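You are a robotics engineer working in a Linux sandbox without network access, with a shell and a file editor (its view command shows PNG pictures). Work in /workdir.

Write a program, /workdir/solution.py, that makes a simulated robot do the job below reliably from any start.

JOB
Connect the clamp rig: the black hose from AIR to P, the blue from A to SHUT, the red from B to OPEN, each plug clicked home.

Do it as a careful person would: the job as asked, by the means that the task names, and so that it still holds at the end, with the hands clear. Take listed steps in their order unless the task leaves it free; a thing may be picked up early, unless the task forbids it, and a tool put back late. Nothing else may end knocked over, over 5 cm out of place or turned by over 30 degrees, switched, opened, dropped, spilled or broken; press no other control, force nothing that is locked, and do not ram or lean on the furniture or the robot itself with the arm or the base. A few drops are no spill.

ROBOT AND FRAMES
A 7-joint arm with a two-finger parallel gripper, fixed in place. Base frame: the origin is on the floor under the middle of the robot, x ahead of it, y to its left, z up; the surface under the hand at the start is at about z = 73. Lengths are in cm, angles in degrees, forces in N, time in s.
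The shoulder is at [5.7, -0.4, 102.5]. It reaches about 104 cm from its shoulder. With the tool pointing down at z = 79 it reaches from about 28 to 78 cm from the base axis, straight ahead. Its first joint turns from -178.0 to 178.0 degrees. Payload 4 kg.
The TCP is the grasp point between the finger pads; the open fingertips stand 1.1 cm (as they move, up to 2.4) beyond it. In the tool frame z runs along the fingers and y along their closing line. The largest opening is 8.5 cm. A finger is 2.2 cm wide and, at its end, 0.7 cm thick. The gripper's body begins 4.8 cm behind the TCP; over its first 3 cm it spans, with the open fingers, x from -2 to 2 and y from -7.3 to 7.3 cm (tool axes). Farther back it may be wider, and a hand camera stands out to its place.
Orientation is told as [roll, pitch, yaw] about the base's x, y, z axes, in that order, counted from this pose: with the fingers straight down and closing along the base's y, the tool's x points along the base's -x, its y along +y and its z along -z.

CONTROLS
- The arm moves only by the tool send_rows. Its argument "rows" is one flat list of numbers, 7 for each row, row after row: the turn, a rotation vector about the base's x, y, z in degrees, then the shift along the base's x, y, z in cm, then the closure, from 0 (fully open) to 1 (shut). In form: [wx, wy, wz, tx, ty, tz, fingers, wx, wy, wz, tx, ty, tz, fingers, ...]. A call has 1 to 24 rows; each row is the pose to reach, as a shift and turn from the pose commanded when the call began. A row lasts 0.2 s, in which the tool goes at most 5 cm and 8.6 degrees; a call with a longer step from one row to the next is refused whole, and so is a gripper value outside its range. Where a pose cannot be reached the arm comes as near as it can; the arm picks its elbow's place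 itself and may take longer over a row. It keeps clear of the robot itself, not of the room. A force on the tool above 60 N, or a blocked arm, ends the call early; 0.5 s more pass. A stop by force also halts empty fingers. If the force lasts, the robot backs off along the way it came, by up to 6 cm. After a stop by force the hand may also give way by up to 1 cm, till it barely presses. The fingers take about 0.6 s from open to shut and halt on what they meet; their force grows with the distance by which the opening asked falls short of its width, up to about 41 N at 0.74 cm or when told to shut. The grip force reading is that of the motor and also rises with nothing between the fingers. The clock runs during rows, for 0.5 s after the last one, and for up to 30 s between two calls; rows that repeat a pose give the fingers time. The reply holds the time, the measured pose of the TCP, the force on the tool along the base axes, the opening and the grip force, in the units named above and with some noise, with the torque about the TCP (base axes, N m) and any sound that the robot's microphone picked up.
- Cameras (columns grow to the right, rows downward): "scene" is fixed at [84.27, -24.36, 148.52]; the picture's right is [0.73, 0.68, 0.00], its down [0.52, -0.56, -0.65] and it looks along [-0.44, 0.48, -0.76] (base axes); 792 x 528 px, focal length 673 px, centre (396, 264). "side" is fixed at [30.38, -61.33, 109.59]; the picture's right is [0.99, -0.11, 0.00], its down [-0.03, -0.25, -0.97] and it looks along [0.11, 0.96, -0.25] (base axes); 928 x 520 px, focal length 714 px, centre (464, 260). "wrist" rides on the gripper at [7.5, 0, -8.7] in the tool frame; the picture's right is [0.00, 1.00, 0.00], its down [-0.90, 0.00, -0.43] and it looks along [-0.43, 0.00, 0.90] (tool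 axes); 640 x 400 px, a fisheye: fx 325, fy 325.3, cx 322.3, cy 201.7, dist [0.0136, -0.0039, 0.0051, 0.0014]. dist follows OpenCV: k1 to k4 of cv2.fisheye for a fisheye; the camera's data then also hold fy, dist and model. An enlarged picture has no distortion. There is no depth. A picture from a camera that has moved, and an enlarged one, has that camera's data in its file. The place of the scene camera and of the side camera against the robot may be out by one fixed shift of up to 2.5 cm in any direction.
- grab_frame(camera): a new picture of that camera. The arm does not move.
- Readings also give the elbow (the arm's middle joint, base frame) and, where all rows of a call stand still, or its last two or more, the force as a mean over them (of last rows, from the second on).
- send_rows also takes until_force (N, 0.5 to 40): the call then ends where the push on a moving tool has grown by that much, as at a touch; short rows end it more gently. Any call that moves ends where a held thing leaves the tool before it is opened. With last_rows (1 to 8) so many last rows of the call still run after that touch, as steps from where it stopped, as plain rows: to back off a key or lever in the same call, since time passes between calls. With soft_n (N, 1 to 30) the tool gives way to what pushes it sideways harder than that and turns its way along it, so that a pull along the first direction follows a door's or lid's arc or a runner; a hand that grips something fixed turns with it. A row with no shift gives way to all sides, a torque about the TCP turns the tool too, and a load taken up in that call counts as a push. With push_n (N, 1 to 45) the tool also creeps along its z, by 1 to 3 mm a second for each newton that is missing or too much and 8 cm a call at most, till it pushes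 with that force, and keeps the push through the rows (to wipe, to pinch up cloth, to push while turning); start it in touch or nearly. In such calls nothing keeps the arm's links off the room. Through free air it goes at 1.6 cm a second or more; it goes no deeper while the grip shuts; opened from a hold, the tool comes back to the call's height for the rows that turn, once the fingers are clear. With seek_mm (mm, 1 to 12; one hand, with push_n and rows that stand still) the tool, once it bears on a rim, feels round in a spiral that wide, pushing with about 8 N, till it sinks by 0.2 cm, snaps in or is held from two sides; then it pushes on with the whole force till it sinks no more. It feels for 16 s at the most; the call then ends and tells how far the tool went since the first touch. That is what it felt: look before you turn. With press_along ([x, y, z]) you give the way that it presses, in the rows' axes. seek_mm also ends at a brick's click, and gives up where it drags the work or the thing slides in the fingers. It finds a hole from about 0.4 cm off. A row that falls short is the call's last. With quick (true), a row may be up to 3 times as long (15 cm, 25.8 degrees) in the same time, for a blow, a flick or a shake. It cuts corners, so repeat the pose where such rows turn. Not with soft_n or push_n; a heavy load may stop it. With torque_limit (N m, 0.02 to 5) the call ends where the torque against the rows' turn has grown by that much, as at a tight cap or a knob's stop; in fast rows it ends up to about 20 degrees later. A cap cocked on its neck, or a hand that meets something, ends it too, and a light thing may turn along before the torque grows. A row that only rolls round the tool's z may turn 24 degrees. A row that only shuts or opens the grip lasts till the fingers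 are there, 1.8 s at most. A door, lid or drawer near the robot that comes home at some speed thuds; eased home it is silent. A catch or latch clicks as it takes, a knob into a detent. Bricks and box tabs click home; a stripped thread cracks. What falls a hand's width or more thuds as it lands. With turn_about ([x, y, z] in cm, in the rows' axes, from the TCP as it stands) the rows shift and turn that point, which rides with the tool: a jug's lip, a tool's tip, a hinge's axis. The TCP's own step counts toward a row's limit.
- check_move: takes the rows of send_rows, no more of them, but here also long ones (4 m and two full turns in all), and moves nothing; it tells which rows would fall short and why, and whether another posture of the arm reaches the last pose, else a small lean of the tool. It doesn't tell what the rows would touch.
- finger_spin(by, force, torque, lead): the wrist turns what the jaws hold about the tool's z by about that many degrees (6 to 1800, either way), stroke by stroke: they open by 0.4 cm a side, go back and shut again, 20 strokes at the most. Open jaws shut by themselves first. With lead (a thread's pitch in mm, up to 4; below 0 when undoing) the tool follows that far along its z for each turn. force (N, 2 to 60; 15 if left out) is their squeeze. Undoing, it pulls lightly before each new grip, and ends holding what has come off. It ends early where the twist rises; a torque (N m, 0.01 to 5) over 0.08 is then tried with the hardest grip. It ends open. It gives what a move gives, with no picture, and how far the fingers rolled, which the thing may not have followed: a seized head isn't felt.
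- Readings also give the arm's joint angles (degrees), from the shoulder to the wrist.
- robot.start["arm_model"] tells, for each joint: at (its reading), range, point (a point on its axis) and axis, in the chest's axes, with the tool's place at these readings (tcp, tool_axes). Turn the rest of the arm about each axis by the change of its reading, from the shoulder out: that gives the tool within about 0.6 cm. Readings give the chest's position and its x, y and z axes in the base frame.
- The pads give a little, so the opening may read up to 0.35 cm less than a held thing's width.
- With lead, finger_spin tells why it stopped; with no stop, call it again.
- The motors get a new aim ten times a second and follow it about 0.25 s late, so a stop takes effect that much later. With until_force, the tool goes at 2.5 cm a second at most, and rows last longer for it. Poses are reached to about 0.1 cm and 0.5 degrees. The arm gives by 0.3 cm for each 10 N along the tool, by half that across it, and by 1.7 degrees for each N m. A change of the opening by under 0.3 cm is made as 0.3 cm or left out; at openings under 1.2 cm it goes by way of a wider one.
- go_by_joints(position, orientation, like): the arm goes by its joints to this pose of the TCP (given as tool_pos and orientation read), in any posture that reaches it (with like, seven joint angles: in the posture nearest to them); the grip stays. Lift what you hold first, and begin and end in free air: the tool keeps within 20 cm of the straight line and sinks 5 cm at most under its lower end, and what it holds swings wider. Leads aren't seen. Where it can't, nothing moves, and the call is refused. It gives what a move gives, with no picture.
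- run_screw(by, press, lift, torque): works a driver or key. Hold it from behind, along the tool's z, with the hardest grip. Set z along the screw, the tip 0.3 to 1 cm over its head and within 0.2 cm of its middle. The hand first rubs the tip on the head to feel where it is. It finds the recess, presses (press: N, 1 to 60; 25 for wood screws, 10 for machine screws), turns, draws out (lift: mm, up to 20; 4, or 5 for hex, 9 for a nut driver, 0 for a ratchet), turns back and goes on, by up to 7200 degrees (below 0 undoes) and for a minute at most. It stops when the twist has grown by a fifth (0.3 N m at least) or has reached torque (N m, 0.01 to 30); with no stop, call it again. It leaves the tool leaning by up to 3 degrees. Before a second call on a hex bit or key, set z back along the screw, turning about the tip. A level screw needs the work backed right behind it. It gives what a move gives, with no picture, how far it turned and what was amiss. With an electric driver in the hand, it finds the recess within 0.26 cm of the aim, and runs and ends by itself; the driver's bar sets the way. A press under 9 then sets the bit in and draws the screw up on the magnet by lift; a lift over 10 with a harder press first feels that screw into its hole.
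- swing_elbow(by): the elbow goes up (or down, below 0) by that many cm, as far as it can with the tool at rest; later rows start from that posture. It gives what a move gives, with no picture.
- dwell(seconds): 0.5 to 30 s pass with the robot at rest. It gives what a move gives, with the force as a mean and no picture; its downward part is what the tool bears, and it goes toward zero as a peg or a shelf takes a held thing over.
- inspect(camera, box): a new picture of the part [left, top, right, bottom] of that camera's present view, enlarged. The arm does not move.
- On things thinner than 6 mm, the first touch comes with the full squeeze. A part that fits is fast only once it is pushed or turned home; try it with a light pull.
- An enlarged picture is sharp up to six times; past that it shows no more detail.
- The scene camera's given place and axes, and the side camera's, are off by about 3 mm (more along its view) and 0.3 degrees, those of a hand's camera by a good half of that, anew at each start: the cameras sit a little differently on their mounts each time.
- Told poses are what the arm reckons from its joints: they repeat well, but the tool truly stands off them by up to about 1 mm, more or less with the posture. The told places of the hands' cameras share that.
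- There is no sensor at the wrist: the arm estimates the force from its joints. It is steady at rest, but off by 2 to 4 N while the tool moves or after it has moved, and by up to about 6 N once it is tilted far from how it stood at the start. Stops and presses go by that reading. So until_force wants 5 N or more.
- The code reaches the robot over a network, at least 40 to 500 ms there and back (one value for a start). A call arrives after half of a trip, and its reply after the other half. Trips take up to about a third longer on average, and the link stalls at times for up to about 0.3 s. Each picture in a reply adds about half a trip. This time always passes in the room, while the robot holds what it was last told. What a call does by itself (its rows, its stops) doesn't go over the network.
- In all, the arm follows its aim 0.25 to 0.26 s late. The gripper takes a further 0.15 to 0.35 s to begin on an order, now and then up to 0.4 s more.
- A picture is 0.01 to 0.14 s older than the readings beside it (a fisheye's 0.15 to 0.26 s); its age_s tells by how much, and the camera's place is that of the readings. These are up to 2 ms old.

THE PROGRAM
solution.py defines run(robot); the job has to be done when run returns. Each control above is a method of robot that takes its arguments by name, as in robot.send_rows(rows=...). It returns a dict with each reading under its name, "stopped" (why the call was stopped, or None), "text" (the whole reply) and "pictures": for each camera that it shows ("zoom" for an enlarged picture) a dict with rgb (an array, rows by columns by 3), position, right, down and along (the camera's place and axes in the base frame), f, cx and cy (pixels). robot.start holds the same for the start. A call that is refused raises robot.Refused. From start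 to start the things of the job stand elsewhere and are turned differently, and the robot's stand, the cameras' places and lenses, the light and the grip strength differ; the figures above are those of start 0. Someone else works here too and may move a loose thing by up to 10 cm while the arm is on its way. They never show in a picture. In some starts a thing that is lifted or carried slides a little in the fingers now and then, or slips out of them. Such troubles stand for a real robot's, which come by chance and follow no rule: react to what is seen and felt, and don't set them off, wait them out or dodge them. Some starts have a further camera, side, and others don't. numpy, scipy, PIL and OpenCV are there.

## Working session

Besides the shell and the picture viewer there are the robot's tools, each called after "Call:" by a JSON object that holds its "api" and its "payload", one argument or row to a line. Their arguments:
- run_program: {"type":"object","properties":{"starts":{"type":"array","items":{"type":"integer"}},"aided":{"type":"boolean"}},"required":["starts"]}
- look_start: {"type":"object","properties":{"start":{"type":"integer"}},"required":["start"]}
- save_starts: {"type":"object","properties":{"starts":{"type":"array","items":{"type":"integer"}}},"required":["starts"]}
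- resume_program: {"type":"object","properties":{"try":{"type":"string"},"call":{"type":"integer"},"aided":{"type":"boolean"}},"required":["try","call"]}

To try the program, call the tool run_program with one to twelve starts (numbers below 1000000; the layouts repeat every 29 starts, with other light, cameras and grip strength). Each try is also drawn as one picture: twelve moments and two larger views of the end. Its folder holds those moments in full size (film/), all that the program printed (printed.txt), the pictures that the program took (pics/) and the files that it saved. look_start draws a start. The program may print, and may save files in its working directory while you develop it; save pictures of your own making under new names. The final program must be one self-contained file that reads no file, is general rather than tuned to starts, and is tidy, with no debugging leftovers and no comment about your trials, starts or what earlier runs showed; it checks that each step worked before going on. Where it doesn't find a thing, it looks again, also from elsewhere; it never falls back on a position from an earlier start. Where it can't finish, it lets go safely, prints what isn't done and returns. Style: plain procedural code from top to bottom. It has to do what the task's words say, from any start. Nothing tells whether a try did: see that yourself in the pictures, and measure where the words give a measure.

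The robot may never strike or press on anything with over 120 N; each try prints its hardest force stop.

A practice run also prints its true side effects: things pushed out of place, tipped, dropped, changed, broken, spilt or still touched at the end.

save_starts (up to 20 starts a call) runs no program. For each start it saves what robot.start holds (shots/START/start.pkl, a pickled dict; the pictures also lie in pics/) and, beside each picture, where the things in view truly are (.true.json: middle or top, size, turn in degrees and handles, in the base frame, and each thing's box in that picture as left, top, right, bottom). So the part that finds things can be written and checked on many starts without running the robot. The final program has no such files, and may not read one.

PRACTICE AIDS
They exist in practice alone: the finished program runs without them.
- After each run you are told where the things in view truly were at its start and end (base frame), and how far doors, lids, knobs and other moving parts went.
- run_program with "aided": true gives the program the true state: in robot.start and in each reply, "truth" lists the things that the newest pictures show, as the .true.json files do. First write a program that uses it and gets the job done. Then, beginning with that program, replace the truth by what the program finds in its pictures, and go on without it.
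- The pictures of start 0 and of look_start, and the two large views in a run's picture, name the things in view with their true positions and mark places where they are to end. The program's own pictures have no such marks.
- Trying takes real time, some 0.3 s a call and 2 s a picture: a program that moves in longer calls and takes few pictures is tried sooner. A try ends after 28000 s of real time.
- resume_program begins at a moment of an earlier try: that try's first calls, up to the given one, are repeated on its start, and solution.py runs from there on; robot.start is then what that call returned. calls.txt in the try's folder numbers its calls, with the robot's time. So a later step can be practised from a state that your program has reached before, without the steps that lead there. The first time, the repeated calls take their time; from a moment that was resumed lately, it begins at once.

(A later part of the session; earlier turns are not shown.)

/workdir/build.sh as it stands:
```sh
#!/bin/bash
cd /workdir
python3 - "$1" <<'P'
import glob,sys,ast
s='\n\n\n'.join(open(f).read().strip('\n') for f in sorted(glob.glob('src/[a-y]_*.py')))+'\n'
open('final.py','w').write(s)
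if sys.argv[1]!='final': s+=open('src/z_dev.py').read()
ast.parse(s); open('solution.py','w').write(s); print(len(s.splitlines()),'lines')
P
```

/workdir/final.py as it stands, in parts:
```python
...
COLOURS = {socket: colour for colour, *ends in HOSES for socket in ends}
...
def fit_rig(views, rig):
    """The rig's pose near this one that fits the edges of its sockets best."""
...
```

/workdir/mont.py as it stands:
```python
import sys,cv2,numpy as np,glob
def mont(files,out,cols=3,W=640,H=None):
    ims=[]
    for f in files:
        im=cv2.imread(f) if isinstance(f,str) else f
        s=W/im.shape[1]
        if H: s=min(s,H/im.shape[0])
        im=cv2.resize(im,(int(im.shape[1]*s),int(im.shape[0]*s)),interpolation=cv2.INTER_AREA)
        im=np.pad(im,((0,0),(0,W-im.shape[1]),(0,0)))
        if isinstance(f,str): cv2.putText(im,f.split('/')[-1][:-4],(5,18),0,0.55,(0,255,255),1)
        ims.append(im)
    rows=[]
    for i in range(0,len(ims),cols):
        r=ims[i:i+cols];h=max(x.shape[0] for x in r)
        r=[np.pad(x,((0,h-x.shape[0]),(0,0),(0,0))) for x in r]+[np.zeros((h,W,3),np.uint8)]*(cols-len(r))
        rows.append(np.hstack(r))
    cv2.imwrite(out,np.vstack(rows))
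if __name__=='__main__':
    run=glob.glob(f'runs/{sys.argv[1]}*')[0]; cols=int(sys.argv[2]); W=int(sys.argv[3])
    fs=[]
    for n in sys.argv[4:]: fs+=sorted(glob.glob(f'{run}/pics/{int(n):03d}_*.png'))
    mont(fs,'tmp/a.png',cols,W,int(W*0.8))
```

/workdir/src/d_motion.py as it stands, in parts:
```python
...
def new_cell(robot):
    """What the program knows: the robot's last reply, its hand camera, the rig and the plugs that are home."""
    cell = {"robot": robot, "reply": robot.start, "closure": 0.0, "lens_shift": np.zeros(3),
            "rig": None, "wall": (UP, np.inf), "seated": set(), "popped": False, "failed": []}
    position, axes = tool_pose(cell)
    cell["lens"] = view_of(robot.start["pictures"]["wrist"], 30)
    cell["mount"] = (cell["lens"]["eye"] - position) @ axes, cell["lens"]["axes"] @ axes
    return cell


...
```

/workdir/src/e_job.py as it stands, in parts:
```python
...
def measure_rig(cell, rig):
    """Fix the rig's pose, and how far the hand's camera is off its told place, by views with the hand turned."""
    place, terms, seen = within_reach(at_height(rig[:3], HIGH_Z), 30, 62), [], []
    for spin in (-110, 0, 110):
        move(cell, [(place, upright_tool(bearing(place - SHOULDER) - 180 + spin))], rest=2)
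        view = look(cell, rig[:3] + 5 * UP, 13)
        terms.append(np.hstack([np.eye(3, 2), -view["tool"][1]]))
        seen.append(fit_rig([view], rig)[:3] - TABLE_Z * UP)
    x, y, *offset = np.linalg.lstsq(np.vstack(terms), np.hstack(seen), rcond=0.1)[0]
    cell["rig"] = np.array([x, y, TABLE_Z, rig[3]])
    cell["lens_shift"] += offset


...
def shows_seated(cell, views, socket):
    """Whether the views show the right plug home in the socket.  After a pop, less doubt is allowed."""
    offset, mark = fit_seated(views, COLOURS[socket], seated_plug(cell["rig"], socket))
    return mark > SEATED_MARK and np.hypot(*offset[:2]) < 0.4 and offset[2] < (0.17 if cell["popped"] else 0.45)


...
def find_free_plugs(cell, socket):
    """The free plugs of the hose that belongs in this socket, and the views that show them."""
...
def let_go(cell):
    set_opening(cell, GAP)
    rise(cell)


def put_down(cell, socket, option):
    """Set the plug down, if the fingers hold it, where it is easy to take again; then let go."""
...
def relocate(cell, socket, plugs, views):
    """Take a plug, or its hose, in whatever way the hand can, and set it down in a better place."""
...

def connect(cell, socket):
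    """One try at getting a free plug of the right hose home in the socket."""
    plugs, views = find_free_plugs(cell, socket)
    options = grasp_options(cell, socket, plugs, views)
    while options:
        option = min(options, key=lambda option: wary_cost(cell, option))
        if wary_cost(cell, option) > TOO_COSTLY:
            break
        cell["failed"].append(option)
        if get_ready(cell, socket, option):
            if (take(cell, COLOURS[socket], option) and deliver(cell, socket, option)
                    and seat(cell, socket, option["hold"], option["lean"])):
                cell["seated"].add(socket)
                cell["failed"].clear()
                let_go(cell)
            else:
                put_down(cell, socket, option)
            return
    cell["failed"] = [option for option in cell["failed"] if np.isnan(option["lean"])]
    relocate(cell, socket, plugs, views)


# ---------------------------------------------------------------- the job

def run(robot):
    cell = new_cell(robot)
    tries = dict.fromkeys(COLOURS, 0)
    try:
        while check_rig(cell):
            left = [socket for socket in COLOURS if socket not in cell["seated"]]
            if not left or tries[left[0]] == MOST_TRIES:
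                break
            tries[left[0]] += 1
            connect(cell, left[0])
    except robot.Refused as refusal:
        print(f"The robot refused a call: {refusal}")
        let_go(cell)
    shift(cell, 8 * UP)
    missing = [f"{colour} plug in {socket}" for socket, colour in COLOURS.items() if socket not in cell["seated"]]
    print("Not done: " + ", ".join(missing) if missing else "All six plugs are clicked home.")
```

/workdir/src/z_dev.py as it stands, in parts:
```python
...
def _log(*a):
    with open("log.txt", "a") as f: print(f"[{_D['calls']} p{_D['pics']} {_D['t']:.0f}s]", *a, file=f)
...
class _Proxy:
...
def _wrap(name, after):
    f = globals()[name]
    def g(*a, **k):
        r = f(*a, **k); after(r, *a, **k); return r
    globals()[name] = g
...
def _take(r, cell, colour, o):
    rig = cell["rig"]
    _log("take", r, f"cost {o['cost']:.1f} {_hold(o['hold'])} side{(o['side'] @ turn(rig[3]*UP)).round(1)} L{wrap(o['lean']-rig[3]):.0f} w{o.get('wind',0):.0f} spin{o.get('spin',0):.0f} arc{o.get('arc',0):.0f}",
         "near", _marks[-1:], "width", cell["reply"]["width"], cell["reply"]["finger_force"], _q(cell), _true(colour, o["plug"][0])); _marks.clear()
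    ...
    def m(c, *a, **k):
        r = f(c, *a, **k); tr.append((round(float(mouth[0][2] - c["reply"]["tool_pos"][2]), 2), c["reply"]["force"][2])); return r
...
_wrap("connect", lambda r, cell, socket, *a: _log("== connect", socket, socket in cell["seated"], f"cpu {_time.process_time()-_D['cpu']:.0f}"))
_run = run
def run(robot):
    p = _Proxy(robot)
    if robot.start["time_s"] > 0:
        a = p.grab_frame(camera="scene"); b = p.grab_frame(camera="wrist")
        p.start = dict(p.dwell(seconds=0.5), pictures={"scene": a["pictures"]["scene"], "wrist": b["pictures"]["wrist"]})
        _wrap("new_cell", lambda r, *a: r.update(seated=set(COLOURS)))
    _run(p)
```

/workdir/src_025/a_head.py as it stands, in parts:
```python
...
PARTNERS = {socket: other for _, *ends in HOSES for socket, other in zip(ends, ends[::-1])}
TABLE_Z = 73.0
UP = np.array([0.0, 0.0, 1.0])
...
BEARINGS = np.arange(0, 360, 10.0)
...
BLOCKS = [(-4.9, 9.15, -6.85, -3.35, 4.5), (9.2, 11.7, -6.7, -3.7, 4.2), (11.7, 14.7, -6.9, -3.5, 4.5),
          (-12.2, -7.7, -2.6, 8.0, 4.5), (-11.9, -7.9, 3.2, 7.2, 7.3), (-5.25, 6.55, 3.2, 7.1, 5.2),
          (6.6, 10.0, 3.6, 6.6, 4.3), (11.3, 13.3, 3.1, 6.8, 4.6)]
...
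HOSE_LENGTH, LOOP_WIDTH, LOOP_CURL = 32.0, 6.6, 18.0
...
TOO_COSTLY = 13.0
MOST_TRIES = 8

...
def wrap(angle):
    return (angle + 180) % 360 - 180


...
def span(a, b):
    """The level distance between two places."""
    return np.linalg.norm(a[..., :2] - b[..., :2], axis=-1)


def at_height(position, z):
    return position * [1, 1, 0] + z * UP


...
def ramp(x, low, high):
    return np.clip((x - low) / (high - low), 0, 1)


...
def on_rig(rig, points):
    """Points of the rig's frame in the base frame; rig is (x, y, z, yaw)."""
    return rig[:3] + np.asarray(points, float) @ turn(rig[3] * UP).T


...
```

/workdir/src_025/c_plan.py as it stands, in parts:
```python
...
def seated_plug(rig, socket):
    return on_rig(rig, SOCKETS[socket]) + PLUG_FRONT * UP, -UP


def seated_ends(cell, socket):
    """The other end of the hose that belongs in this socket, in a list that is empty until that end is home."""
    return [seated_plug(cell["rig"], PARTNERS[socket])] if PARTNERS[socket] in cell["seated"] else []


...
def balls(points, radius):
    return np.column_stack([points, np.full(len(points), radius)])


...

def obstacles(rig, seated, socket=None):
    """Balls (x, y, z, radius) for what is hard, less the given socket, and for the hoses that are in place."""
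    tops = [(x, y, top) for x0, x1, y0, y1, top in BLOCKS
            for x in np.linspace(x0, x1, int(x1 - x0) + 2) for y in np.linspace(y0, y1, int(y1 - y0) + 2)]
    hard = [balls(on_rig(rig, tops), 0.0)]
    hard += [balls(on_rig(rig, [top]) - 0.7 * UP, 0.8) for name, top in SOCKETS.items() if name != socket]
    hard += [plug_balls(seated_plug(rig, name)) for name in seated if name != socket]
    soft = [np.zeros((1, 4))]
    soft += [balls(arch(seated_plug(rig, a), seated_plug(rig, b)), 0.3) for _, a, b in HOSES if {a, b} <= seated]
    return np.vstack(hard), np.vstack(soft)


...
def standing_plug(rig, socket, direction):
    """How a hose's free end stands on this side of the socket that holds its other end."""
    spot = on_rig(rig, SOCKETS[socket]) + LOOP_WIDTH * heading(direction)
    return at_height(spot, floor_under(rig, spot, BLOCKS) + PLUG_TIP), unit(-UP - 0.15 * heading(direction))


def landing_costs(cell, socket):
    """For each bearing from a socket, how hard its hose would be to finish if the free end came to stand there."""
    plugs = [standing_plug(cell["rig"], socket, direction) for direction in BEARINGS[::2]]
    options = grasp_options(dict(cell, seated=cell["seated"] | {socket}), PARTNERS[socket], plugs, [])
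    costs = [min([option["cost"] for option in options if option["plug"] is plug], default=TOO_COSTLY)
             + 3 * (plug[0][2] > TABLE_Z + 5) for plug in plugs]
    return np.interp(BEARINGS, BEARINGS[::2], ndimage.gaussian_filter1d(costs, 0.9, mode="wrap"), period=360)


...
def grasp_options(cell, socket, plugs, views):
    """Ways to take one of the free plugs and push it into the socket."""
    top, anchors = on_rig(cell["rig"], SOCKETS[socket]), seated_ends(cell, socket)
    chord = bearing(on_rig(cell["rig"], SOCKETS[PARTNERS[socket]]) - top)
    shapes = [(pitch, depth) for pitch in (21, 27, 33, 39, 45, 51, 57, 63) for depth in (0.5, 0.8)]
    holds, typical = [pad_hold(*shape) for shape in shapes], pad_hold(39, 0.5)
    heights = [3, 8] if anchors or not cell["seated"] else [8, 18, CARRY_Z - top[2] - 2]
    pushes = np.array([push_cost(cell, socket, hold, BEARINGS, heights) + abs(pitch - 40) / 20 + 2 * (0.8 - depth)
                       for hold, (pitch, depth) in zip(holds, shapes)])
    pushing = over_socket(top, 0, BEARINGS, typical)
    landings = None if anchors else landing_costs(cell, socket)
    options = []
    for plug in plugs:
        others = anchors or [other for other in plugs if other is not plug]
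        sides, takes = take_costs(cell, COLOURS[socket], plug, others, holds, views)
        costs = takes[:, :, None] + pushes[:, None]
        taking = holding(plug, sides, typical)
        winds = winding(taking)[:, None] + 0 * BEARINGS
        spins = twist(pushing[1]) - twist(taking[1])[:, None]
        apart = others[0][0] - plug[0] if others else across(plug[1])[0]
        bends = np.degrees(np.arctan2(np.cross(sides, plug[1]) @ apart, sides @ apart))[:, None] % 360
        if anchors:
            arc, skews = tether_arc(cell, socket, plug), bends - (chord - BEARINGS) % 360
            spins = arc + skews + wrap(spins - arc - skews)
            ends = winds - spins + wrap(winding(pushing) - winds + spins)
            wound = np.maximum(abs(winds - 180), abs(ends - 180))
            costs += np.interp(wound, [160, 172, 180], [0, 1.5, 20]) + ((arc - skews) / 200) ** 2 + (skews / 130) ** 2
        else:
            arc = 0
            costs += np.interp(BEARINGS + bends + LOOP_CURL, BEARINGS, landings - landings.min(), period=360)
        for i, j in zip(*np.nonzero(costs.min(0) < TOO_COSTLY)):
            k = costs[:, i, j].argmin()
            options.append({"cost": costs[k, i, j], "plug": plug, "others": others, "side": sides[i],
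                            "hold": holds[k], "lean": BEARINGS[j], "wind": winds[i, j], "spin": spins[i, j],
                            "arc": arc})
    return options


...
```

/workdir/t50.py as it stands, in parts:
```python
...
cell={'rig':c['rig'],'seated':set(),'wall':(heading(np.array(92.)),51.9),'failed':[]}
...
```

```bash
cd /workdir; cat runs/027_start212/log.txt | cut -c1-260 | head -70; cat t50.py; cat dev.py; ls runs/027_start212
```

```text
[8 p4 16s] fit_rig [ 47.85  -5.44  72.91 278.4 ] [([47.7, -5.3, 76.6], -82.0)]
[10 p5 21s] fit_rig [ 47.53  -5.26  72.91 278.36] [([47.7, -5.3, 76.6], -82.0)]
[12 p6 25s] fit_rig [ 47.8   -5.41  72.85 278.33] [([47.7, -5.3, 76.6], -82.0)]
[14 p7 30s] fit_rig [ 47.88  -5.09  72.88 278.29] [([47.7, -5.3, 76.6], -82.0)]
[14 p7 30s] measure [ 47.73  -5.24  73.   278.4 ] [-0.1  -0.17 -0.12]
[14 p7 30s] check_rig (array([ 47.85,  -5.43,  72.95, 278.35]), 0.73)
[21 p10 41s] wall (92, 51.9)
[28 p13 51s] find black [3.79, 3.79, 3.79, 3.74, 3.74, 2.6] 
      [45.56 18.2  73.88] y-88 t98 loc[-23.5   1.    0.8] | true [45.6, 18.3, 73.9] y-83.0 t98 
      [45.08 13.87 73.7 ] y-96 t89 loc[-19.3  -0.1   0.7] | true [45.1, 13.9, 73.7] y-96.0 t90
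[39 p14 81s] take True cost 6.9 [-0.53  0.    2.16] a63.0 s0.0 side[0. 0. 1.] L2 w206 spin-74 arc0 near [(3.75, 0.1)] width 1.4 42.6 q[ 59  30  36 135  42  -4 -78] | true [45.1, 13.9, 73.7] y-96.0 t90
[44 p15 94s]   held [-0.54 -0.01  2.28] a63.8 s-0.2 m7.2 [45.44  4.63 86.64] y-151 t1 | true [45.5, 4.6, 86.6] y152.0 t2
[48 p17 99s]   socket [45.53  4.42 79.07] [ 0.05 -0.09  0.07] loc [-9.87 -0.76  6.07] m0.55
[49 p18 99s]   held [-0.54 -0.01  2.28] a63.5 s-0.2 m7.1 [45.47  4.45 85.31] y49 t0 | true [45.5, 4.5, 85.3] y152.0 t1
[55 p18 109s]   push True [-0.4, 0.4, 2.0] [(0.58, 6.4), (0.71, 11.2), (0.79, 14.9), (1.24, 13.0), (1.23, 7.1)] [0.9, 2.7, 7.1] q[-27  62   4  91 -47  85 -19]
[58 p18 115s] == connect AIR True cpu 9
[65 p21 128s] check_rig (array([ 47.76,  -5.23,  72.97, 278.11]), 0.72) AIR 4.0 z-0.04 xy0.12;
[72 p24 138s] find black [2.37, 1.15, 1.13, 0.96, 0.86, 0.76]
[86 p30 159s] find black [1.3, 1.27, 1.25, 1.13, 0.73, 0.66]
[86 p30 159s] wall (85, 57.4)
[93 p33 170s] find black [0.68, 0.45, 0.44, 0.42, 0.36, 0.36]
[93 p33 170s] wall (88, 55.8)
[100 p36 181s] find black [0.0, 0.0, 0.0, 0.0, 0.0, 0.0]
[107 p39 192s] wall (88, 54.7)
[108 p39 195s] JOINTS None [17.5, 4.7, -32.2, 109.6, 2.6, 66.5, -29.5] [ 48.  20.   0.  80.   0.  80. -27.]
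[114 p42 201s] find black [0.89, 0.55, 0.51, 0.46, 0.41, 0.41]
[114 p42 201s] wall None
[121 p45 213s] find black [0.45, 0.3, 0.26, 0.25, 0.25, 0.24]
[128 p48 225s] find black [0.45, 0.3, 0.23, 0.04, 0.0, 0.0]
[135 p51 236s] find black [2.25, 0.89, 0.89, 0.84, 0.83, 0.56]
[142 p54 246s] find black [1.34, 0.86, 0.42, 0.33, 0.27, 0.25]
[149 p57 257s] find black [2.97, 2.82, 2.35, 1.26, 1.2, 1.13]
[156 p60 268s] find black [2.61, 1.55, 1.53, 1.01, 0.44, 0.16]
[156 p60 268s] relocate
[156 p60 268s] == connect P False cpu 31
[163 p63 279s] check_rig (array([ 47.78,  -5.27,  73.04, 278.15]), 0.72) AIR 4.1 z-0.00 xy0.14;
[170 p66 288s] find black [2.32, 1.1, 1.07, 0.53, 0.49, 0.47]
[184 p72 307s] find black [1.62, 1.36, 1.18, 0.84, 0.16, 0.09]
[184 p72 307s] wall None
[191 p75 318s] find black [1.46, 1.04, 0.57, 0.55, 0.54, 0.54]
[191 p75 318s] wall (87, 56.8)
[198 p78 328s] find black [0.74, 0.68, 0.62, 0.61, 0.42, 0.4]
[199 p78 332s] JOINTS None [7.8, 2.7, -28.0, 111.3, 1.3, 66.3, -29.8] [ 35.  20.   0.  80.   0.  80. -29.]
[205 p81 338s] wall (88, 54.7)
[206 p81 340s] JOINTS None [-25.3, 4.0, -20.6, 109.8, 1.5, 66.6, 25.5] [-6. 20.  0. 80.  0. 80. 27.]
[212 p84 346s] find black [0.83, 0.76, 0.72, 0.46, 0.35, 0.31]
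[219 p87 358s] find black [1.56, 0.39, 0.34, 0.25, 0.19, 0.07]
[219 p87 358s] wall None
[226 p90 369s] find black [1.43, 0.42, 0.3, 0.28, 0.22, 0.22]
[233 p93 382s] find black [2.12, 1.12, 1.09, 0.75, 0.66, 0.6]
[240 p96 392s] find black [1.22, 1.15, 0.96, 0.64, 0.44, 0.34]
[247 p99 404s] find black [2.95, 2.81, 2.33, 1.7, 1.16, 1.13]
[254 p102 415s] find black [1.68, 1.61, 1.6, 0.6, 0.28, 0.0]
[254 p102 415s] relocate
[254 p102 415s] == connect P False cpu 54
[261 p105 425s] check_rig (array([ 47.77,  -5.26,  73.02, 278.13]), 0.72) AIR 4.1 z-0.03 xy0.13;
[268 p108 434s] find black [2.3, 1.21, 1.11, 0.96, 0.95, 0.46]
[282 p114 454s] find black [1.0, 0.76, 0.53, 0.52, 0.15, 0.08]
[282 p114 454s] wall (87, 56.4)
[283 p114 458s] JOINTS None [11.5, 4.2, -27.3, 109.8, 2.2, 66.5, -28.9] [ 37.  20.   0.  80.   0.  80. -27.]
[289 p117 464s] find black [0.56, 0.48, 0.46, 0.37, 0.36, 0.33]
[289 p117 464s] wall (90, 53.3)
[296 p120 474s] find black [1.32, 1.28, 1.28, 1.17, 1.11, 0.47]
[297 p120 478s] JOINTS None [6.9, 2.7, -29.2, 111.2, 1.6, 66.5, -30.2] [ 35.  20.   0.  80.   0.  80. -29.]
[303 p123 484s] wall (89, 54.5)
[304 p123 487s] JOINTS None [-29.4, 3.6, -25.3, 110.3, 1.9, 66.3, 25.0] [-6. 20.  0. 80.  0. 80. 27.]
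[310 p126 493s] find black [1.19, 0.74, 0.7, 0.6, 0.6, 0.51]
[317 p129 505s] find black [0.58, 0.52, 0.33, 0.14, 0.0, 0.0]
[324 p132 518s] find black [1.72, 1.3, 0.65, 0.0, 0.0, 0.0]
[331 p135 529s] find black [2.36, 1.11, 1.09, 0.72, 0.7, 0.67]
from dev import *
import re
pts={s:[] for s in ('AIR','A','B')}
for d in sorted(glob.glob('runs/01[569]_*')+glob.glob('runs/02[01457]_*')):
    if not os.path.exists(d+'/log.txt'): continue
    last=None; L=open(d+'/log.txt').read().split('\n'); take=None
    for i,l in enumerate(L):
        m=re.search(r'take True cost (\S+) .* a(\S+) .*L(\S+) w',l)
        if m: take=m
        m=re.search(r'== connect (AIR|A|B) True',l)
        if m: last=m[1]
        m=re.search(r'find \w+ \[([^,]+)',l)
        if m and last:
            q=re.search(r't(\d+) loc\[(.*?)\]',L[i+1]) if i+1<len(L) and L[i+1].startswith('   ') else None
            pts[last].append((d[5:],float(m[1]),None if q is None else np.array(q[2].split(),float),take[3],take[2],q and q[1])); last=None
im=np.full((900,1200,3),255,np.uint8); P=lambda x,y:(int(650+30*x),int(400-30*y))
for x0,x1,y0,y1,t in [PLATE]+BLOCKS: cv2.rectangle(im,P(x0,y0),P(x1,y1),(0,0,0),1)
for s,(x,y,z) in SOCKETS.items(): cv2.circle(im,P(x,y),20,(0,160,200),1)
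for s,col in (('AIR',(0,0,0)),('A',(255,0,0)),('B',(0,0,255))):
    for r,m,p,L,a,t in pts[s]:
        if p is None: print('none',s,r,m,L,a); continue
        cv2.circle(im,P(p[0],p[1]),4,col,-1); cv2.putText(im,f'{m:.1f}' if m<3.9 else '',P(p[0]+.2,p[1]),0,0.4,col,1)
        if p[2]>4.5: cv2.circle(im,P(p[0],p[1]),9,(0,200,0),1)
cv2.imwrite('tmp/a.png',im); print({s:len(v) for s,v in pts.items()})
c=[c for c in cases('027_start212','find')][0]
cell={'rig':c['rig'],'seated':set(),'wall':(heading(np.array(92.)),51.9),'failed':[]}
lc=landing_costs(cell,'AIR'); b=wrap(BEARINGS-c['rig'][3]); o=np.argsort(b); print(np.c_[b[o],lc[o]].round(1).T)
os_=sorted(grasp_options(cell,'AIR',c['found'],cviews(c)),key=lambda o:o['cost']); seen=set()
for o in os_:
    k=(round(o['plug'][0][1]),round(wrap(o['lean']-c['rig'][3])/30))
    if k not in seen: seen.add(k); print(round(o['cost'],1),o['plug'][0].round(1),'L',round(wrap(o['lean']-c['rig'][3])),'pitch',round(angle_between(o['hold'][1],UP)),o['side'].round(1))
import numpy as np,cv2,json,glob,os,sys,time,pickle
from mont import mont
np.set_printoptions(suppress=True,linewidth=160)
src=''.join(open(f).read() for f in sorted(glob.glob('/workdir/src/[a-y]_*.py')))
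exec(compile(src,'src','exec'))
import geo
def pic(run,n):
    f=glob.glob(f'/workdir/runs/{run}*/pics/{n:03d}_*.png')[0]; return geo.load(f)
def overlay(p,items,crop=None,up=1):
    v=view_of(p,30); im=cv2.cvtColor(p['rgb'],cv2.COLOR_RGB2BGR)
    im=cv2.resize(im,None,fx=up,fy=up,interpolation=cv2.INTER_CUBIC); allp=[]
    for model,c,a in items:
        uv=(project(v,edge_points(v,model,c,a)[0])+0.5)*up-0.5; allp.append(uv)
        for q in uv: cv2.circle(im,tuple(np.clip(np.rint(q*4),-9999,99999).astype(int).tolist()),4,(0,255,0),-1,cv2.LINE_AA,2)
    if crop and allp:
        m=np.vstack(allp); m=((m.min(0)+m.max(0))/2).astype(int); im=cv2.getRectSubPix(im,(crop,crop),(float(m[0]),float(m[1])))
    return im
def desc(pl):
    c,a=pl; return f"{(c+0.25*a).round(2)} yaw {wrap(bearing(a)-90):.1f} tilt {angle_between(a,-UP):.1f}"
_s0=pickle.load(open('/workdir/shots/0/start.pkl','rb'))
_R0=Rotation.from_euler('xyz',_s0['orientation'],degrees=True).as_matrix()@TOOL_DOWN
_v0=view_of(_s0['pictures']['wrist'],30); MOUNT=(_R0.T@(_v0['eye']-_s0['tool_pos']),_v0['axes']@_R0)
def tview(p,d=13.5):
    v=view_of(p,d); R=v['axes'].T@MOUNT[1]; v['tool']=(v['eye']-R@MOUNT[0],R); return v
def rundir(run): return sorted(glob.glob(f'/workdir/runs/{run}*'))[0]
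def pfile(run,k): return [f for f in sorted(glob.glob(rundir(run)+'/pics/*.png'),key=lambda f:int(f.split('/')[-1].split('_')[0])) if '/000_' not in f][k-1]
def pk(run,k): return geo.load(pfile(run,k))

def cases(pattern,kind):
    for d in sorted(glob.glob(f'/workdir/runs/{pattern}')):
        if not os.path.exists(d+'/cases.pkl'): continue
        f=open(d+'/cases.pkl','rb'); run=d.split('/')[-1]
        while True:
            try: c=pickle.load(f)
            except EOFError: break
            if c['kind']==kind: c['run']=run; yield c
def rundir(run): return f'/workdir/runs/{run}' if os.path.isdir(f'/workdir/runs/{run}') else sorted(glob.glob(f'/workdir/runs/{run}*'))[0]
def cviews(c):
    out=[]
    for k,scale,eye,tool in c['views']:
        p=pk(c['run'],k); v=view_of(p,p['f']/scale); v['eye']=eye; v['tool']=tool; v['k']=k; out.append(v)
    return out
def ctruth(c,colour):
    ts={}
    for l in c['truth']:
        for t in l:
            if t['name']==colour+' plug' and all(np.linalg.norm(np.array(t['centre'])-k)>0.5 for k in ts): ts[tuple(t['centre'])]=t
    return list(ts.values())
calls.txt
cases.pkl
film
film.png
log.txt
pics
printed.txt
solution.py
```

```bash
cd /workdir; python3 t50.py; cat t49.py; python3 t49.py 027_start212 22 23 24 55 56 57
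```

```text
none AIR 015_start17 2.09 -28 39.0
none AIR 015_start28 2.36 -40 57.0
none AIR 027_start212 2.37 2 63.0
none A 015_start1 2.77 -43 51.0
none A 019_start19 2.97 -39 45.0
none B 015_start22 2.32 -30 57.0
{'AIR': 70, 'A': 68, 'B': 67}
[[-178.4 -168.4 -158.4 -148.4 -138.4 -128.4 -118.4 -108.4  -98.4  -88.4  -78.4  -68.4  -58.4  -48.4  -38.4  -28.4  -18.4   -8.4    1.6   11.6   21.6   31.6
    41.6   51.6   61.6   71.6   81.6   91.6  101.6  111.6  121.6  131.6  141.6  151.6  161.6  171.6]
 [   5.5    5.3    5.2    4.8    4.4    3.7    3.     2.5    2.1    2.6    3.1    4.1    5.     5.1    5.2    4.9    4.7    4.6    4.6    4.8    4.9    6.1
     7.3    8.     8.8    7.6    6.4    5.1    3.8    3.1    2.3    2.5    2.6    3.6    4.7    5.1]]
6.9 [44.8 13.9 73.7] L 2 pitch 63 [ 0. -0.  1.]
7.3 [44.8 13.9 73.7] L 172 pitch 57 [ 0. -0.  1.]
7.4 [44.8 13.9 73.7] L 162 pitch 57 [ 0. -0.  1.]
7.7 [45.3 18.2 73.8] L -168 pitch 63 [-0.1 -0.   1. ]
7.8 [45.3 18.2 73.8] L -38 pitch 63 [-0.1 -0.   1. ]
7.8 [45.3 18.2 73.8] L -158 pitch 63 [-0.1 -0.   1. ]
8.1 [44.8 13.9 73.7] L -178 pitch 57 [ 0. -0.  1.]
8.2 [45.3 18.2 73.8] L 2 pitch 63 [-0.1 -0.   1. ]
8.7 [45.3 18.2 73.8] L -48 pitch 63 [-0.1 -0.   1. ]
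9.5 [44.8 13.9 73.7] L -158 pitch 57 [ 0. -0.  1.]
10.1 [45.3 18.2 73.8] L 172 pitch 63 [-0.1 -0.   1. ]
11.9 [44.8 13.9 73.7] L -38 pitch 57 [ 0. -0.  1.]
12.4 [45.3 18.2 73.8] L 162 pitch 63 [-0.1 -0.   1. ]
from dev import *
run=sys.argv[1]; ks=list(map(int,sys.argv[2:])); rows=[]
for c in cases(run,'find'):
    if c['views'][-1][0] not in ks: continue
    vs=cviews(c); col=c['colour']; middle,reach,known=c['args'][:3]
    ts=[t for t in ctruth(c,col) if all(np.linalg.norm(np.array(t['centre'])-k[0])>1 for k in known)]; t=np.array(ts[0]['centre']) if ts else np.array([51.2,8.3,76.4])
    gs=[p for p in guess_plugs(vs,col,middle,reach,13) if is_apart(p,known)]
    fits=sorted((fit_plug(vs,col,p) for p in gs[:12]),key=lambda f:-f[1]); b=fits[0][0]
    print(c['views'][-1][0],ts[:1],[(desc(p),round(float(m),2)) for p,m in fits[:3]],[round(float(plug_score([v],col,*b)),2) for v in vs],[round(float(right_colour([v],col,b)),2) for v in vs])
    row=[]
    for v in vs:
        im=v['rgb'][...,::-1].astype(np.uint8).copy()
        for q in project(v,edge_points(v,PLUG_EDGES,*b)[0]): cv2.circle(im,tuple(np.rint(q).astype(int).tolist()),0,(0,255,0),-1)
        q=project(v,t); s=int(v['scale']*12); row.append(cv2.resize(cv2.getRectSubPix(im,(s,s),(float(q[0]),float(q[1]))),(330,330)))
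    rows.append(np.hstack(row))
while len(rows)%2: rows.append(rows[0]*0)
cv2.imwrite('tmp/a.png',np.vstack([np.hstack(rows[i:i+2]) for i in range(0,len(rows),2)]))
24 [{'name': 'black plug', 'centre': [51.2, 8.3, 76.4], 'size': [1.4, 1.4, 4.5], 'yaw': 153.0, 'tilt': 5, 'foot_top_z': [74.1, 78.8]}] [('[44.14  7.17 75.92] yaw -153.7 tilt 5.9', 2.37), ('[44.62  6.1  76.85] yaw 21.8 tilt 82.0', 1.15), ('[44.62  6.11 76.86] yaw 21.6 tilt 82.4', 1.13)] [0.89, 1.93, 4.28] [0.0, 0.95, 1.0]
57 [{'name': 'black plug', 'centre': [51.2, 8.3, 76.4], 'size': [1.4, 1.4, 4.5], 'yaw': 153.0, 'tilt': 5, 'foot_top_z': [74.1, 78.8]}] [('[45.36  5.76 78.11] yaw -175.6 tilt 4.4', 2.97), ('[45.27  5.69 81.8 ] yaw 12.9 tilt 4.1', 2.82), ('[45.49  6.06 76.7 ] yaw 4.5 tilt 81.6', 2.35)] [2.67, 2.14, 4.1] [0.0, 1.0, 1.0]
```

View /workdir/tmp/a.png

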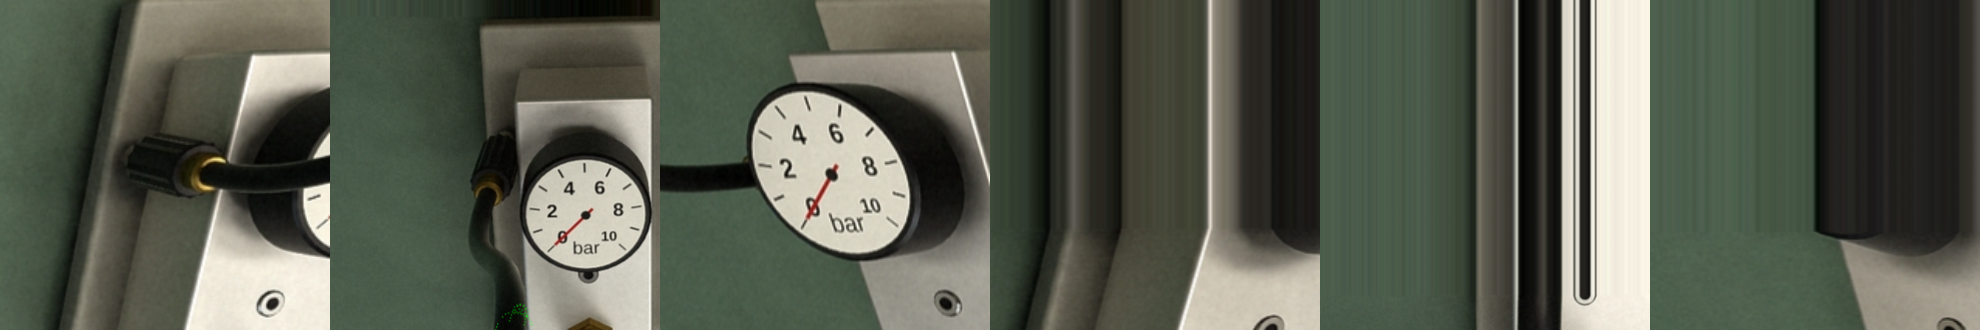

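```bash
cd /workdir; ls runs/027_start212/film; sed -n 50,70p runs/027_start212/calls.txt | cut -c1-200
```

```text
00_0s.png
01_35s.png
02_94s.png
03_135s.png
04_219s.png
05_307s.png
06_472s.png
07_652s.png
08_808s.png
09_946s.png
10_1168s.png
11_1317s.png
50 103.2 s send_rows
51 105.2 s send_rows
52 106.1 s send_rows
53 107.1 s send_rows
54 108.0 s send_rows
55 109.2 s send_rows
56 111.3 s send_rows
57 112.9 s send_rows
58 115.4 s send_rows
59 120.6 s go_by_joints
60 122.7 s send_rows
61 123.0 s inspect
62 125.3 s send_rows
63 125.5 s inspect
64 127.8 s send_rows
65 128.1 s inspect
66 130.7 s go_by_joints
67 132.1 s send_rows
68 132.3 s inspect
69 135.0 s send_rows
70 135.3 s inspect
```

```bash
cd /workdir; cat > t51.py <<'E'
import glob,re,numpy as np
np.set_printoptions(suppress=True,precision=2,linewidth=200)
rows=[]
for d in sorted(glob.glob('runs/027_*')):
    L=open(d+'/log.txt').read()
    z=[float(m.split()[2]) for m in re.findall(r'fit_rig \[([^\]]*)\]',L)][:4]
    ck=[float(m.split(',')[2]) for m in re.findall(r'check_rig \(array\(\[([^\]]*)\]',L)]
    se=np.array([float(x) for x in re.findall(r' z(-?\d\.\d\d) xy',L)])
    so=np.array([[float(v) for v in m.split()] for m in re.findall(r'socket \[[^\]]*\] \[([^\]]*)\]',L)])
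    per={s:np.mean([float(x) for x in re.findall(r'\b'+s+r' \d\.\d z(-?\d\.\d\d)',L)] or [np.nan]) for s in ('AIR','P','A','SHUT','B','OPEN')}
    rows.append([z[0]-73,np.mean(z[1:])-73,z[0]-np.mean(z[1:]),se.mean(),se.max(),so[:,2].mean(),*per.values()]); print(d[9:],np.array(rows[-1]))
rows=np.array(rows); print(np.nanmean(rows,0)); print(np.nanstd(rows,0)); print(np.std(rows[:,3]-rows[:,2]),np.std(rows[:,5]-rows[:,2]))
E
python3 t51.py; grep -h "check_rig" runs/027_*/log.txt | grep -oE "[A-Z]+ [0-9.]+ z0\.[2-9][0-9] xy[0-9.]+" | sort | tail -40
```

```text
start212 [-0.09 -0.12  0.03 -0.    0.04  0.07 -0.     nan   nan   nan   nan   nan]
start213 [0.1  0.03 0.07 0.1  0.26 0.03 0.14 0.05 0.1  0.09 0.07 0.11]
start214 [0.2  0.16 0.04 0.08 0.16 0.04 0.11 0.06 0.05 0.1  0.08 0.1 ]
start215 [0.34 0.29 0.05 0.1  0.26 0.02 0.1  0.12 0.09 0.11 0.06 0.1 ]
start216 [-0.19 -0.25  0.06  0.09  0.18  0.06  0.07  0.1   0.08  0.11  0.15  0.09]
start217 [0.17 0.14 0.03 0.09 0.26 0.03 0.03 0.11 0.1  0.06 0.23 0.02]
start218 [0.17 0.05 0.12 0.16 0.21 0.09 0.16 0.17 0.15 0.18 0.1  0.13]
start219 [-0.11 -0.15  0.04  0.11  0.19  0.08  0.07  0.14  0.12  0.15  0.08  0.08]
start220 [-0.07 -0.16  0.09  0.17  0.3   0.09  0.18  0.17  0.16  0.12  0.16  0.3 ]
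start221 [-0.03 -0.08  0.05  0.15  0.27  0.1   0.23  0.16  0.1   0.09  0.12  0.11]
start222 [-0.11 -0.21  0.1   0.15  0.4   0.06  0.21  0.1   0.1   0.06  0.28  0.39]
start223 [-0.25 -0.27  0.02  0.07  0.13  0.08  0.05  0.05  0.07  0.12  0.05  0.09]
[ 0.01 -0.05  0.06  0.1   0.22  0.06  0.11  0.11  0.1   0.11  0.12  0.14]
[0.17 0.17 0.03 0.05 0.09 0.02 0.07 0.04 0.03 0.03 0.07 0.1 ]
0.030643954676769926 0.033548782889002295
AIR 4.0 z0.21 xy0.13
AIR 4.0 z0.28 xy0.15
AIR 4.1 z0.20 xy0.14
AIR 4.1 z0.40 xy0.12
AIR 4.2 z0.21 xy0.13
AIR 4.2 z0.28 xy0.08
AIR 4.2 z0.33 xy0.09
AIR 4.2 z0.37 xy0.08
AIR 4.3 z0.25 xy0.08
AIR 4.5 z0.21 xy0.10
AIR 4.6 z0.21 xy0.13
AIR 4.6 z0.24 xy0.11
AIR 4.6 z0.25 xy0.06
AIR 4.6 z0.25 xy0.07
AIR 4.6 z0.25 xy0.09
AIR 4.8 z0.22 xy0.08
AIR 5.0 z0.24 xy0.12
AIR 5.1 z0.23 xy0.15
AIR 5.1 z0.26 xy0.11
B 4.1 z0.32 xy0.07
B 4.2 z0.24 xy0.08
B 4.4 z0.26 xy0.06
OPEN 4.4 z0.39 xy0.08
OPEN 4.7 z0.30 xy0.07
P 4.1 z0.27 xy0.08
P 4.4 z0.23 xy0.11
P 4.5 z0.23 xy0.12
P 4.6 z0.26 xy0.12
P 4.7 z0.20 xy0.09
SHUT 3.9 z0.21 xy0.04
```

```bash
cd /workdir; cp -r src src_027; python3 - <<'E'
import re
def sub(f,a,b):
    s=open(f).read(); assert s.count(a)==1,(f,a,s.count(a)); open(f,'w').write(s.replace(a,b))
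sub('src/e_job.py','seen.append(fit_rig([view], rig)[:3] - TABLE_Z * UP)','seen.append(at_height(fit_rig([view], rig)[:3], rig[2] - TABLE_Z))')
sub('src/e_job.py','(0.17 if cell["popped"] else 0.45)','(0.2 if cell["popped"] else 0.45)')
sub('src/c_plan.py','''    costs = [min([option["cost"] for option in options if option["plug"] is plug], default=TOO_COSTLY)
             + 3 * (plug[0][2] > TABLE_Z + 5) for plug in plugs]
''','''    costs = [min([option["cost"] for option in options if option["plug"] is plug], default=TOO_COSTLY)
             + 6 * ramp(span(plug[0], block_tops(cell["rig"])).min(), 3, 1) for plug in plugs]
''')
sub('src/c_plan.py','''def obstacles(rig, seated, socket=None):
    """Balls (x, y, z, radius) for what is hard, less the given socket, and for the hoses that are in place."""
    tops = [(x, y, top) for x0, x1, y0, y1, top in BLOCKS
            for x in np.linspace(x0, x1, int(x1 - x0) + 2) for y in np.linspace(y0, y1, int(y1 - y0) + 2)]
    hard = [balls(on_rig(rig, tops), 0.0)]
''','''def block_tops(rig):
    return on_rig(rig, [(x, y, top) for x0, x1, y0, y1, top in BLOCKS
                        for x in np.linspace(x0, x1, int(x1 - x0) + 2) for y in np.linspace(y0, y1, int(y1 - y0) + 2)])


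def obstacles(rig, seated, socket=None):
    """Balls (x, y, z, radius) for what is hard, less the given socket, and for the hoses that are in place."""
    hard = [balls(block_tops(rig), 0.0)]
''')
sub('src/c_plan.py','''        if anchors:
            arc, skews =''','''        landings = BEARINGS + bends + LOOP_CURL
        if anchors:
            arc, skews =''')
sub('src/c_plan.py','''    landings = None if anchors else landing_costs(cell, socket)
''','''    sequels = None if anchors else landing_costs(cell, socket)
''')
sub('src/c_plan.py','np.interp(BEARINGS + bends + LOOP_CURL, BEARINGS, landings - landings.min(), period=360)','np.interp(landings, BEARINGS, sequels - sequels.min(), period=360)')
sub('src/c_plan.py','''                            "arc": arc})''','''                            "arc": arc, "landing": landings[i, j]})''')
sub('src/e_job.py','''def connect(cell, socket):
    """One try at getting a free plug of the right hose home in the socket."""
    plugs, views = find_free_plugs(cell, socket)
    options = grasp_options(cell, socket, plugs, views)
    while options:
''','''def carry_out(cell, socket, options):
    """Take a plug and push it into the socket by the best option in reach.  False if none is worth trying."""
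    while options:
''')
sub('src/e_job.py','''                cell["seated"].add(socket)
                cell["failed"].clear()
                let_go(cell)
            else:
                put_down(cell, socket, option)
            return
    cell["failed"] = [option for option in cell["failed"] if np.isnan(option["lean"])]
    relocate(cell, socket, plugs, views)
''','''                cell["seated"].add(socket)
                cell["landings"][socket] = option["landing"]
                cell["failed"].clear()
                let_go(cell)
            else:
                put_down(cell, socket, option)
            return True
    cell["failed"] = [option for option in cell["failed"] if np.isnan(option["lean"])]
    return False


def connect(cell, socket):
    """One try at getting a free plug of the right hose home in the socket."""
    plugs, views = find_free_plugs(cell, socket)
    if not carry_out(cell, socket, grasp_options(cell, socket, plugs, views)):
        relocate(cell, socket, plugs, views)


def reseat(cell, socket):
    """Draw a plug and push it home again, turned so that the free end of its hose comes to stand elsewhere."""
    landing = cell["landings"][socket]
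    plugs = [seated_plug(cell["rig"], socket), standing_plug(cell["rig"], socket, landing)]
    cell["seated"].remove(socket)
    carry_out(cell, socket, [option for option in grasp_options(cell, socket, plugs, [])
                             if option["plug"] is plugs[0] and abs(wrap(option["landing"] - landing)) > 45])
    cell["seated"].add(socket)
''')
sub('src/e_job.py','''            tries[left[0]] += 1
            connect(cell, left[0])
''','''            socket = left[0]
            tries[socket] += 1
            if tries[socket] % 4 == 0 and seated_ends(cell, socket):
                reseat(cell, PARTNERS[socket])
            else:
                connect(cell, socket)
''')
sub('src/a_head.py','MOST_TRIES = 8','MOST_TRIES = 11')
sub('src/d_motion.py','''"seated": set(), "popped": False, "failed": []}''','''"seated": set(), "landings": {}, "popped": False, "failed": []}''')
E
python3 t50.py
```

```text
none AIR 015_start17 2.09 -28 39.0
none AIR 015_start28 2.36 -40 57.0
none AIR 027_start212 2.37 2 63.0
none A 015_start1 2.77 -43 51.0
none A 019_start19 2.97 -39 45.0
none B 015_start22 2.32 -30 57.0
{'AIR': 70, 'A': 68, 'B': 67}
[[-178.4 -168.4 -158.4 -148.4 -138.4 -128.4 -118.4 -108.4  -98.4  -88.4  -78.4  -68.4  -58.4  -48.4  -38.4  -28.4  -18.4   -8.4    1.6   11.6   21.6   31.6
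    41.6   51.6   61.6   71.6   81.6   91.6  101.6  111.6  121.6  131.6  141.6  151.6  161.6  171.6]
 [   5.5    5.3    5.2    4.8    4.4    3.7    3.     2.6    2.3    3.2    4.2    6.     7.7    8.3    8.9    8.7    8.6    8.1    7.6    7.9    8.1    9.7
    11.2   12.2   13.1   11.7   10.2    8.7    7.3    6.4    5.5    4.8    4.1    4.5    4.9    5.2]]
7.7 [44.8 13.9 73.7] L 162 pitch 57 [ 0. -0.  1.]
7.7 [45.3 18.2 73.8] L -38 pitch 63 [-0.1 -0.   1. ]
8.0 [44.8 13.9 73.7] L 172 pitch 57 [ 0. -0.  1.]
8.5 [45.3 18.2 73.8] L -48 pitch 63 [-0.1 -0.   1. ]
9.5 [44.8 13.9 73.7] L -178 pitch 57 [ 0. -0.  1.]
9.7 [45.3 18.2 73.8] L 2 pitch 63 [-0.1 -0.   1. ]
9.8 [45.3 18.2 73.8] L -148 pitch 63 [-0.1 -0.   1. ]
10.2 [44.8 13.9 73.7] L 2 pitch 63 [ 0. -0.  1.]
10.8 [45.3 18.2 73.8] L -168 pitch 63 [-0.1 -0.   1. ]
12.4 [44.8 13.9 73.7] L -158 pitch 57 [ 0. -0.  1.]
```

```bash
cd /workdir; python3 - <<'E'
def sub(f,a,b):
    s=open(f).read(); assert s.count(a)==1,(f,a,s.count(a)); open(f,'w').write(s.replace(a,b))
sub('src/e_job.py','''> 45])
    cell["seated"].add(socket)
''','''> 45])
    cell["popped"] |= socket not in cell["seated"]
    cell["seated"].add(socket)
''')
sub('src/z_dev.py','''r.update(seated=set(COLOURS)))''','''r.update(seated=set(COLOURS), landings=dict.fromkeys(COLOURS, 45.0)))''')
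sub('src/z_dev.py','''_run = run
''','''_wrap("reseat", lambda r, cell, socket: _log("== reseat", socket, cell["popped"]))
_RESEAT = False
if _RESEAT:
    _f2 = connect; _done = set()
    def connect(cell, socket):
        if seated_ends(cell, socket) and socket not in _done: _done.add(socket); reseat(cell, PARTNERS[socket])
        else: _f2(cell, socket)
_run = run
''')
sub('src/z_dev.py','''arc{o.get('arc',0):.0f}",''','''arc{o.get('arc',0):.0f} land{wrap(o.get('landing',0)-rig[3]):.0f}",''')
E
./build.sh
```

```text
1418 lines
```

Call:
{"api": "resume_program", "payload": {
  "try": "027_start212",
  "call": 58,
  "aided": true
}}

```text
start 212: the program ran to its end; ended at 1115 s after 581 calls; force stops 0; side effects: none; picture: runs/028_start212/film.png
truly, at the start (base frame, cm): black hose middle [34.9, 17.1, 73.5]; black plug middle [45.6, 18.3, 73.9], turned -83.0 degrees; black plug middle [45.1, 13.9, 73.7], turned -96.0 degrees; blue hose middle [50.7, 23.1, 73.5]; blue plug middle [40.3, 20.6, 73.9], turned 104.0 degrees; blue plug middle [40.2, 24.9, 73.7], turned 93.0 degrees; red hose middle [45.7, 28.7, 73.7]; red plug middle [35.0, 28.4, 73.9], turned 94.0 degrees; red plug middle [35.7, 32.6, 73.7], turned 81.0 degrees; clamp rig middle [47.7, -5.3, 76.6], turned -82.0 degrees
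truly, at the end (base frame, cm): black hose middle [43.2, 1.0, 90.1]; black plug middle [42.4, -3.3, 80.1], turned -29.0 degrees; black plug middle [45.5, 4.5, 80.1], turned -97.0 degrees; blue hose middle [47.2, -2.5, 89.3]; blue plug middle [43.1, -8.0, 80.1], turned 151.0 degrees; blue plug middle [52.3, -0.6, 80.7], turned -51.0 degrees; red hose middle [49.0, -9.6, 89.7]; red plug middle [43.7, -12.8, 80.1], turned 150.0 degrees; red plug middle [53.5, -9.5, 80.7], turned -73.0 degrees; clamp rig middle [47.7, -5.3, 76.6], turned -82.0 degrees
All six plugs are clicked home.
```

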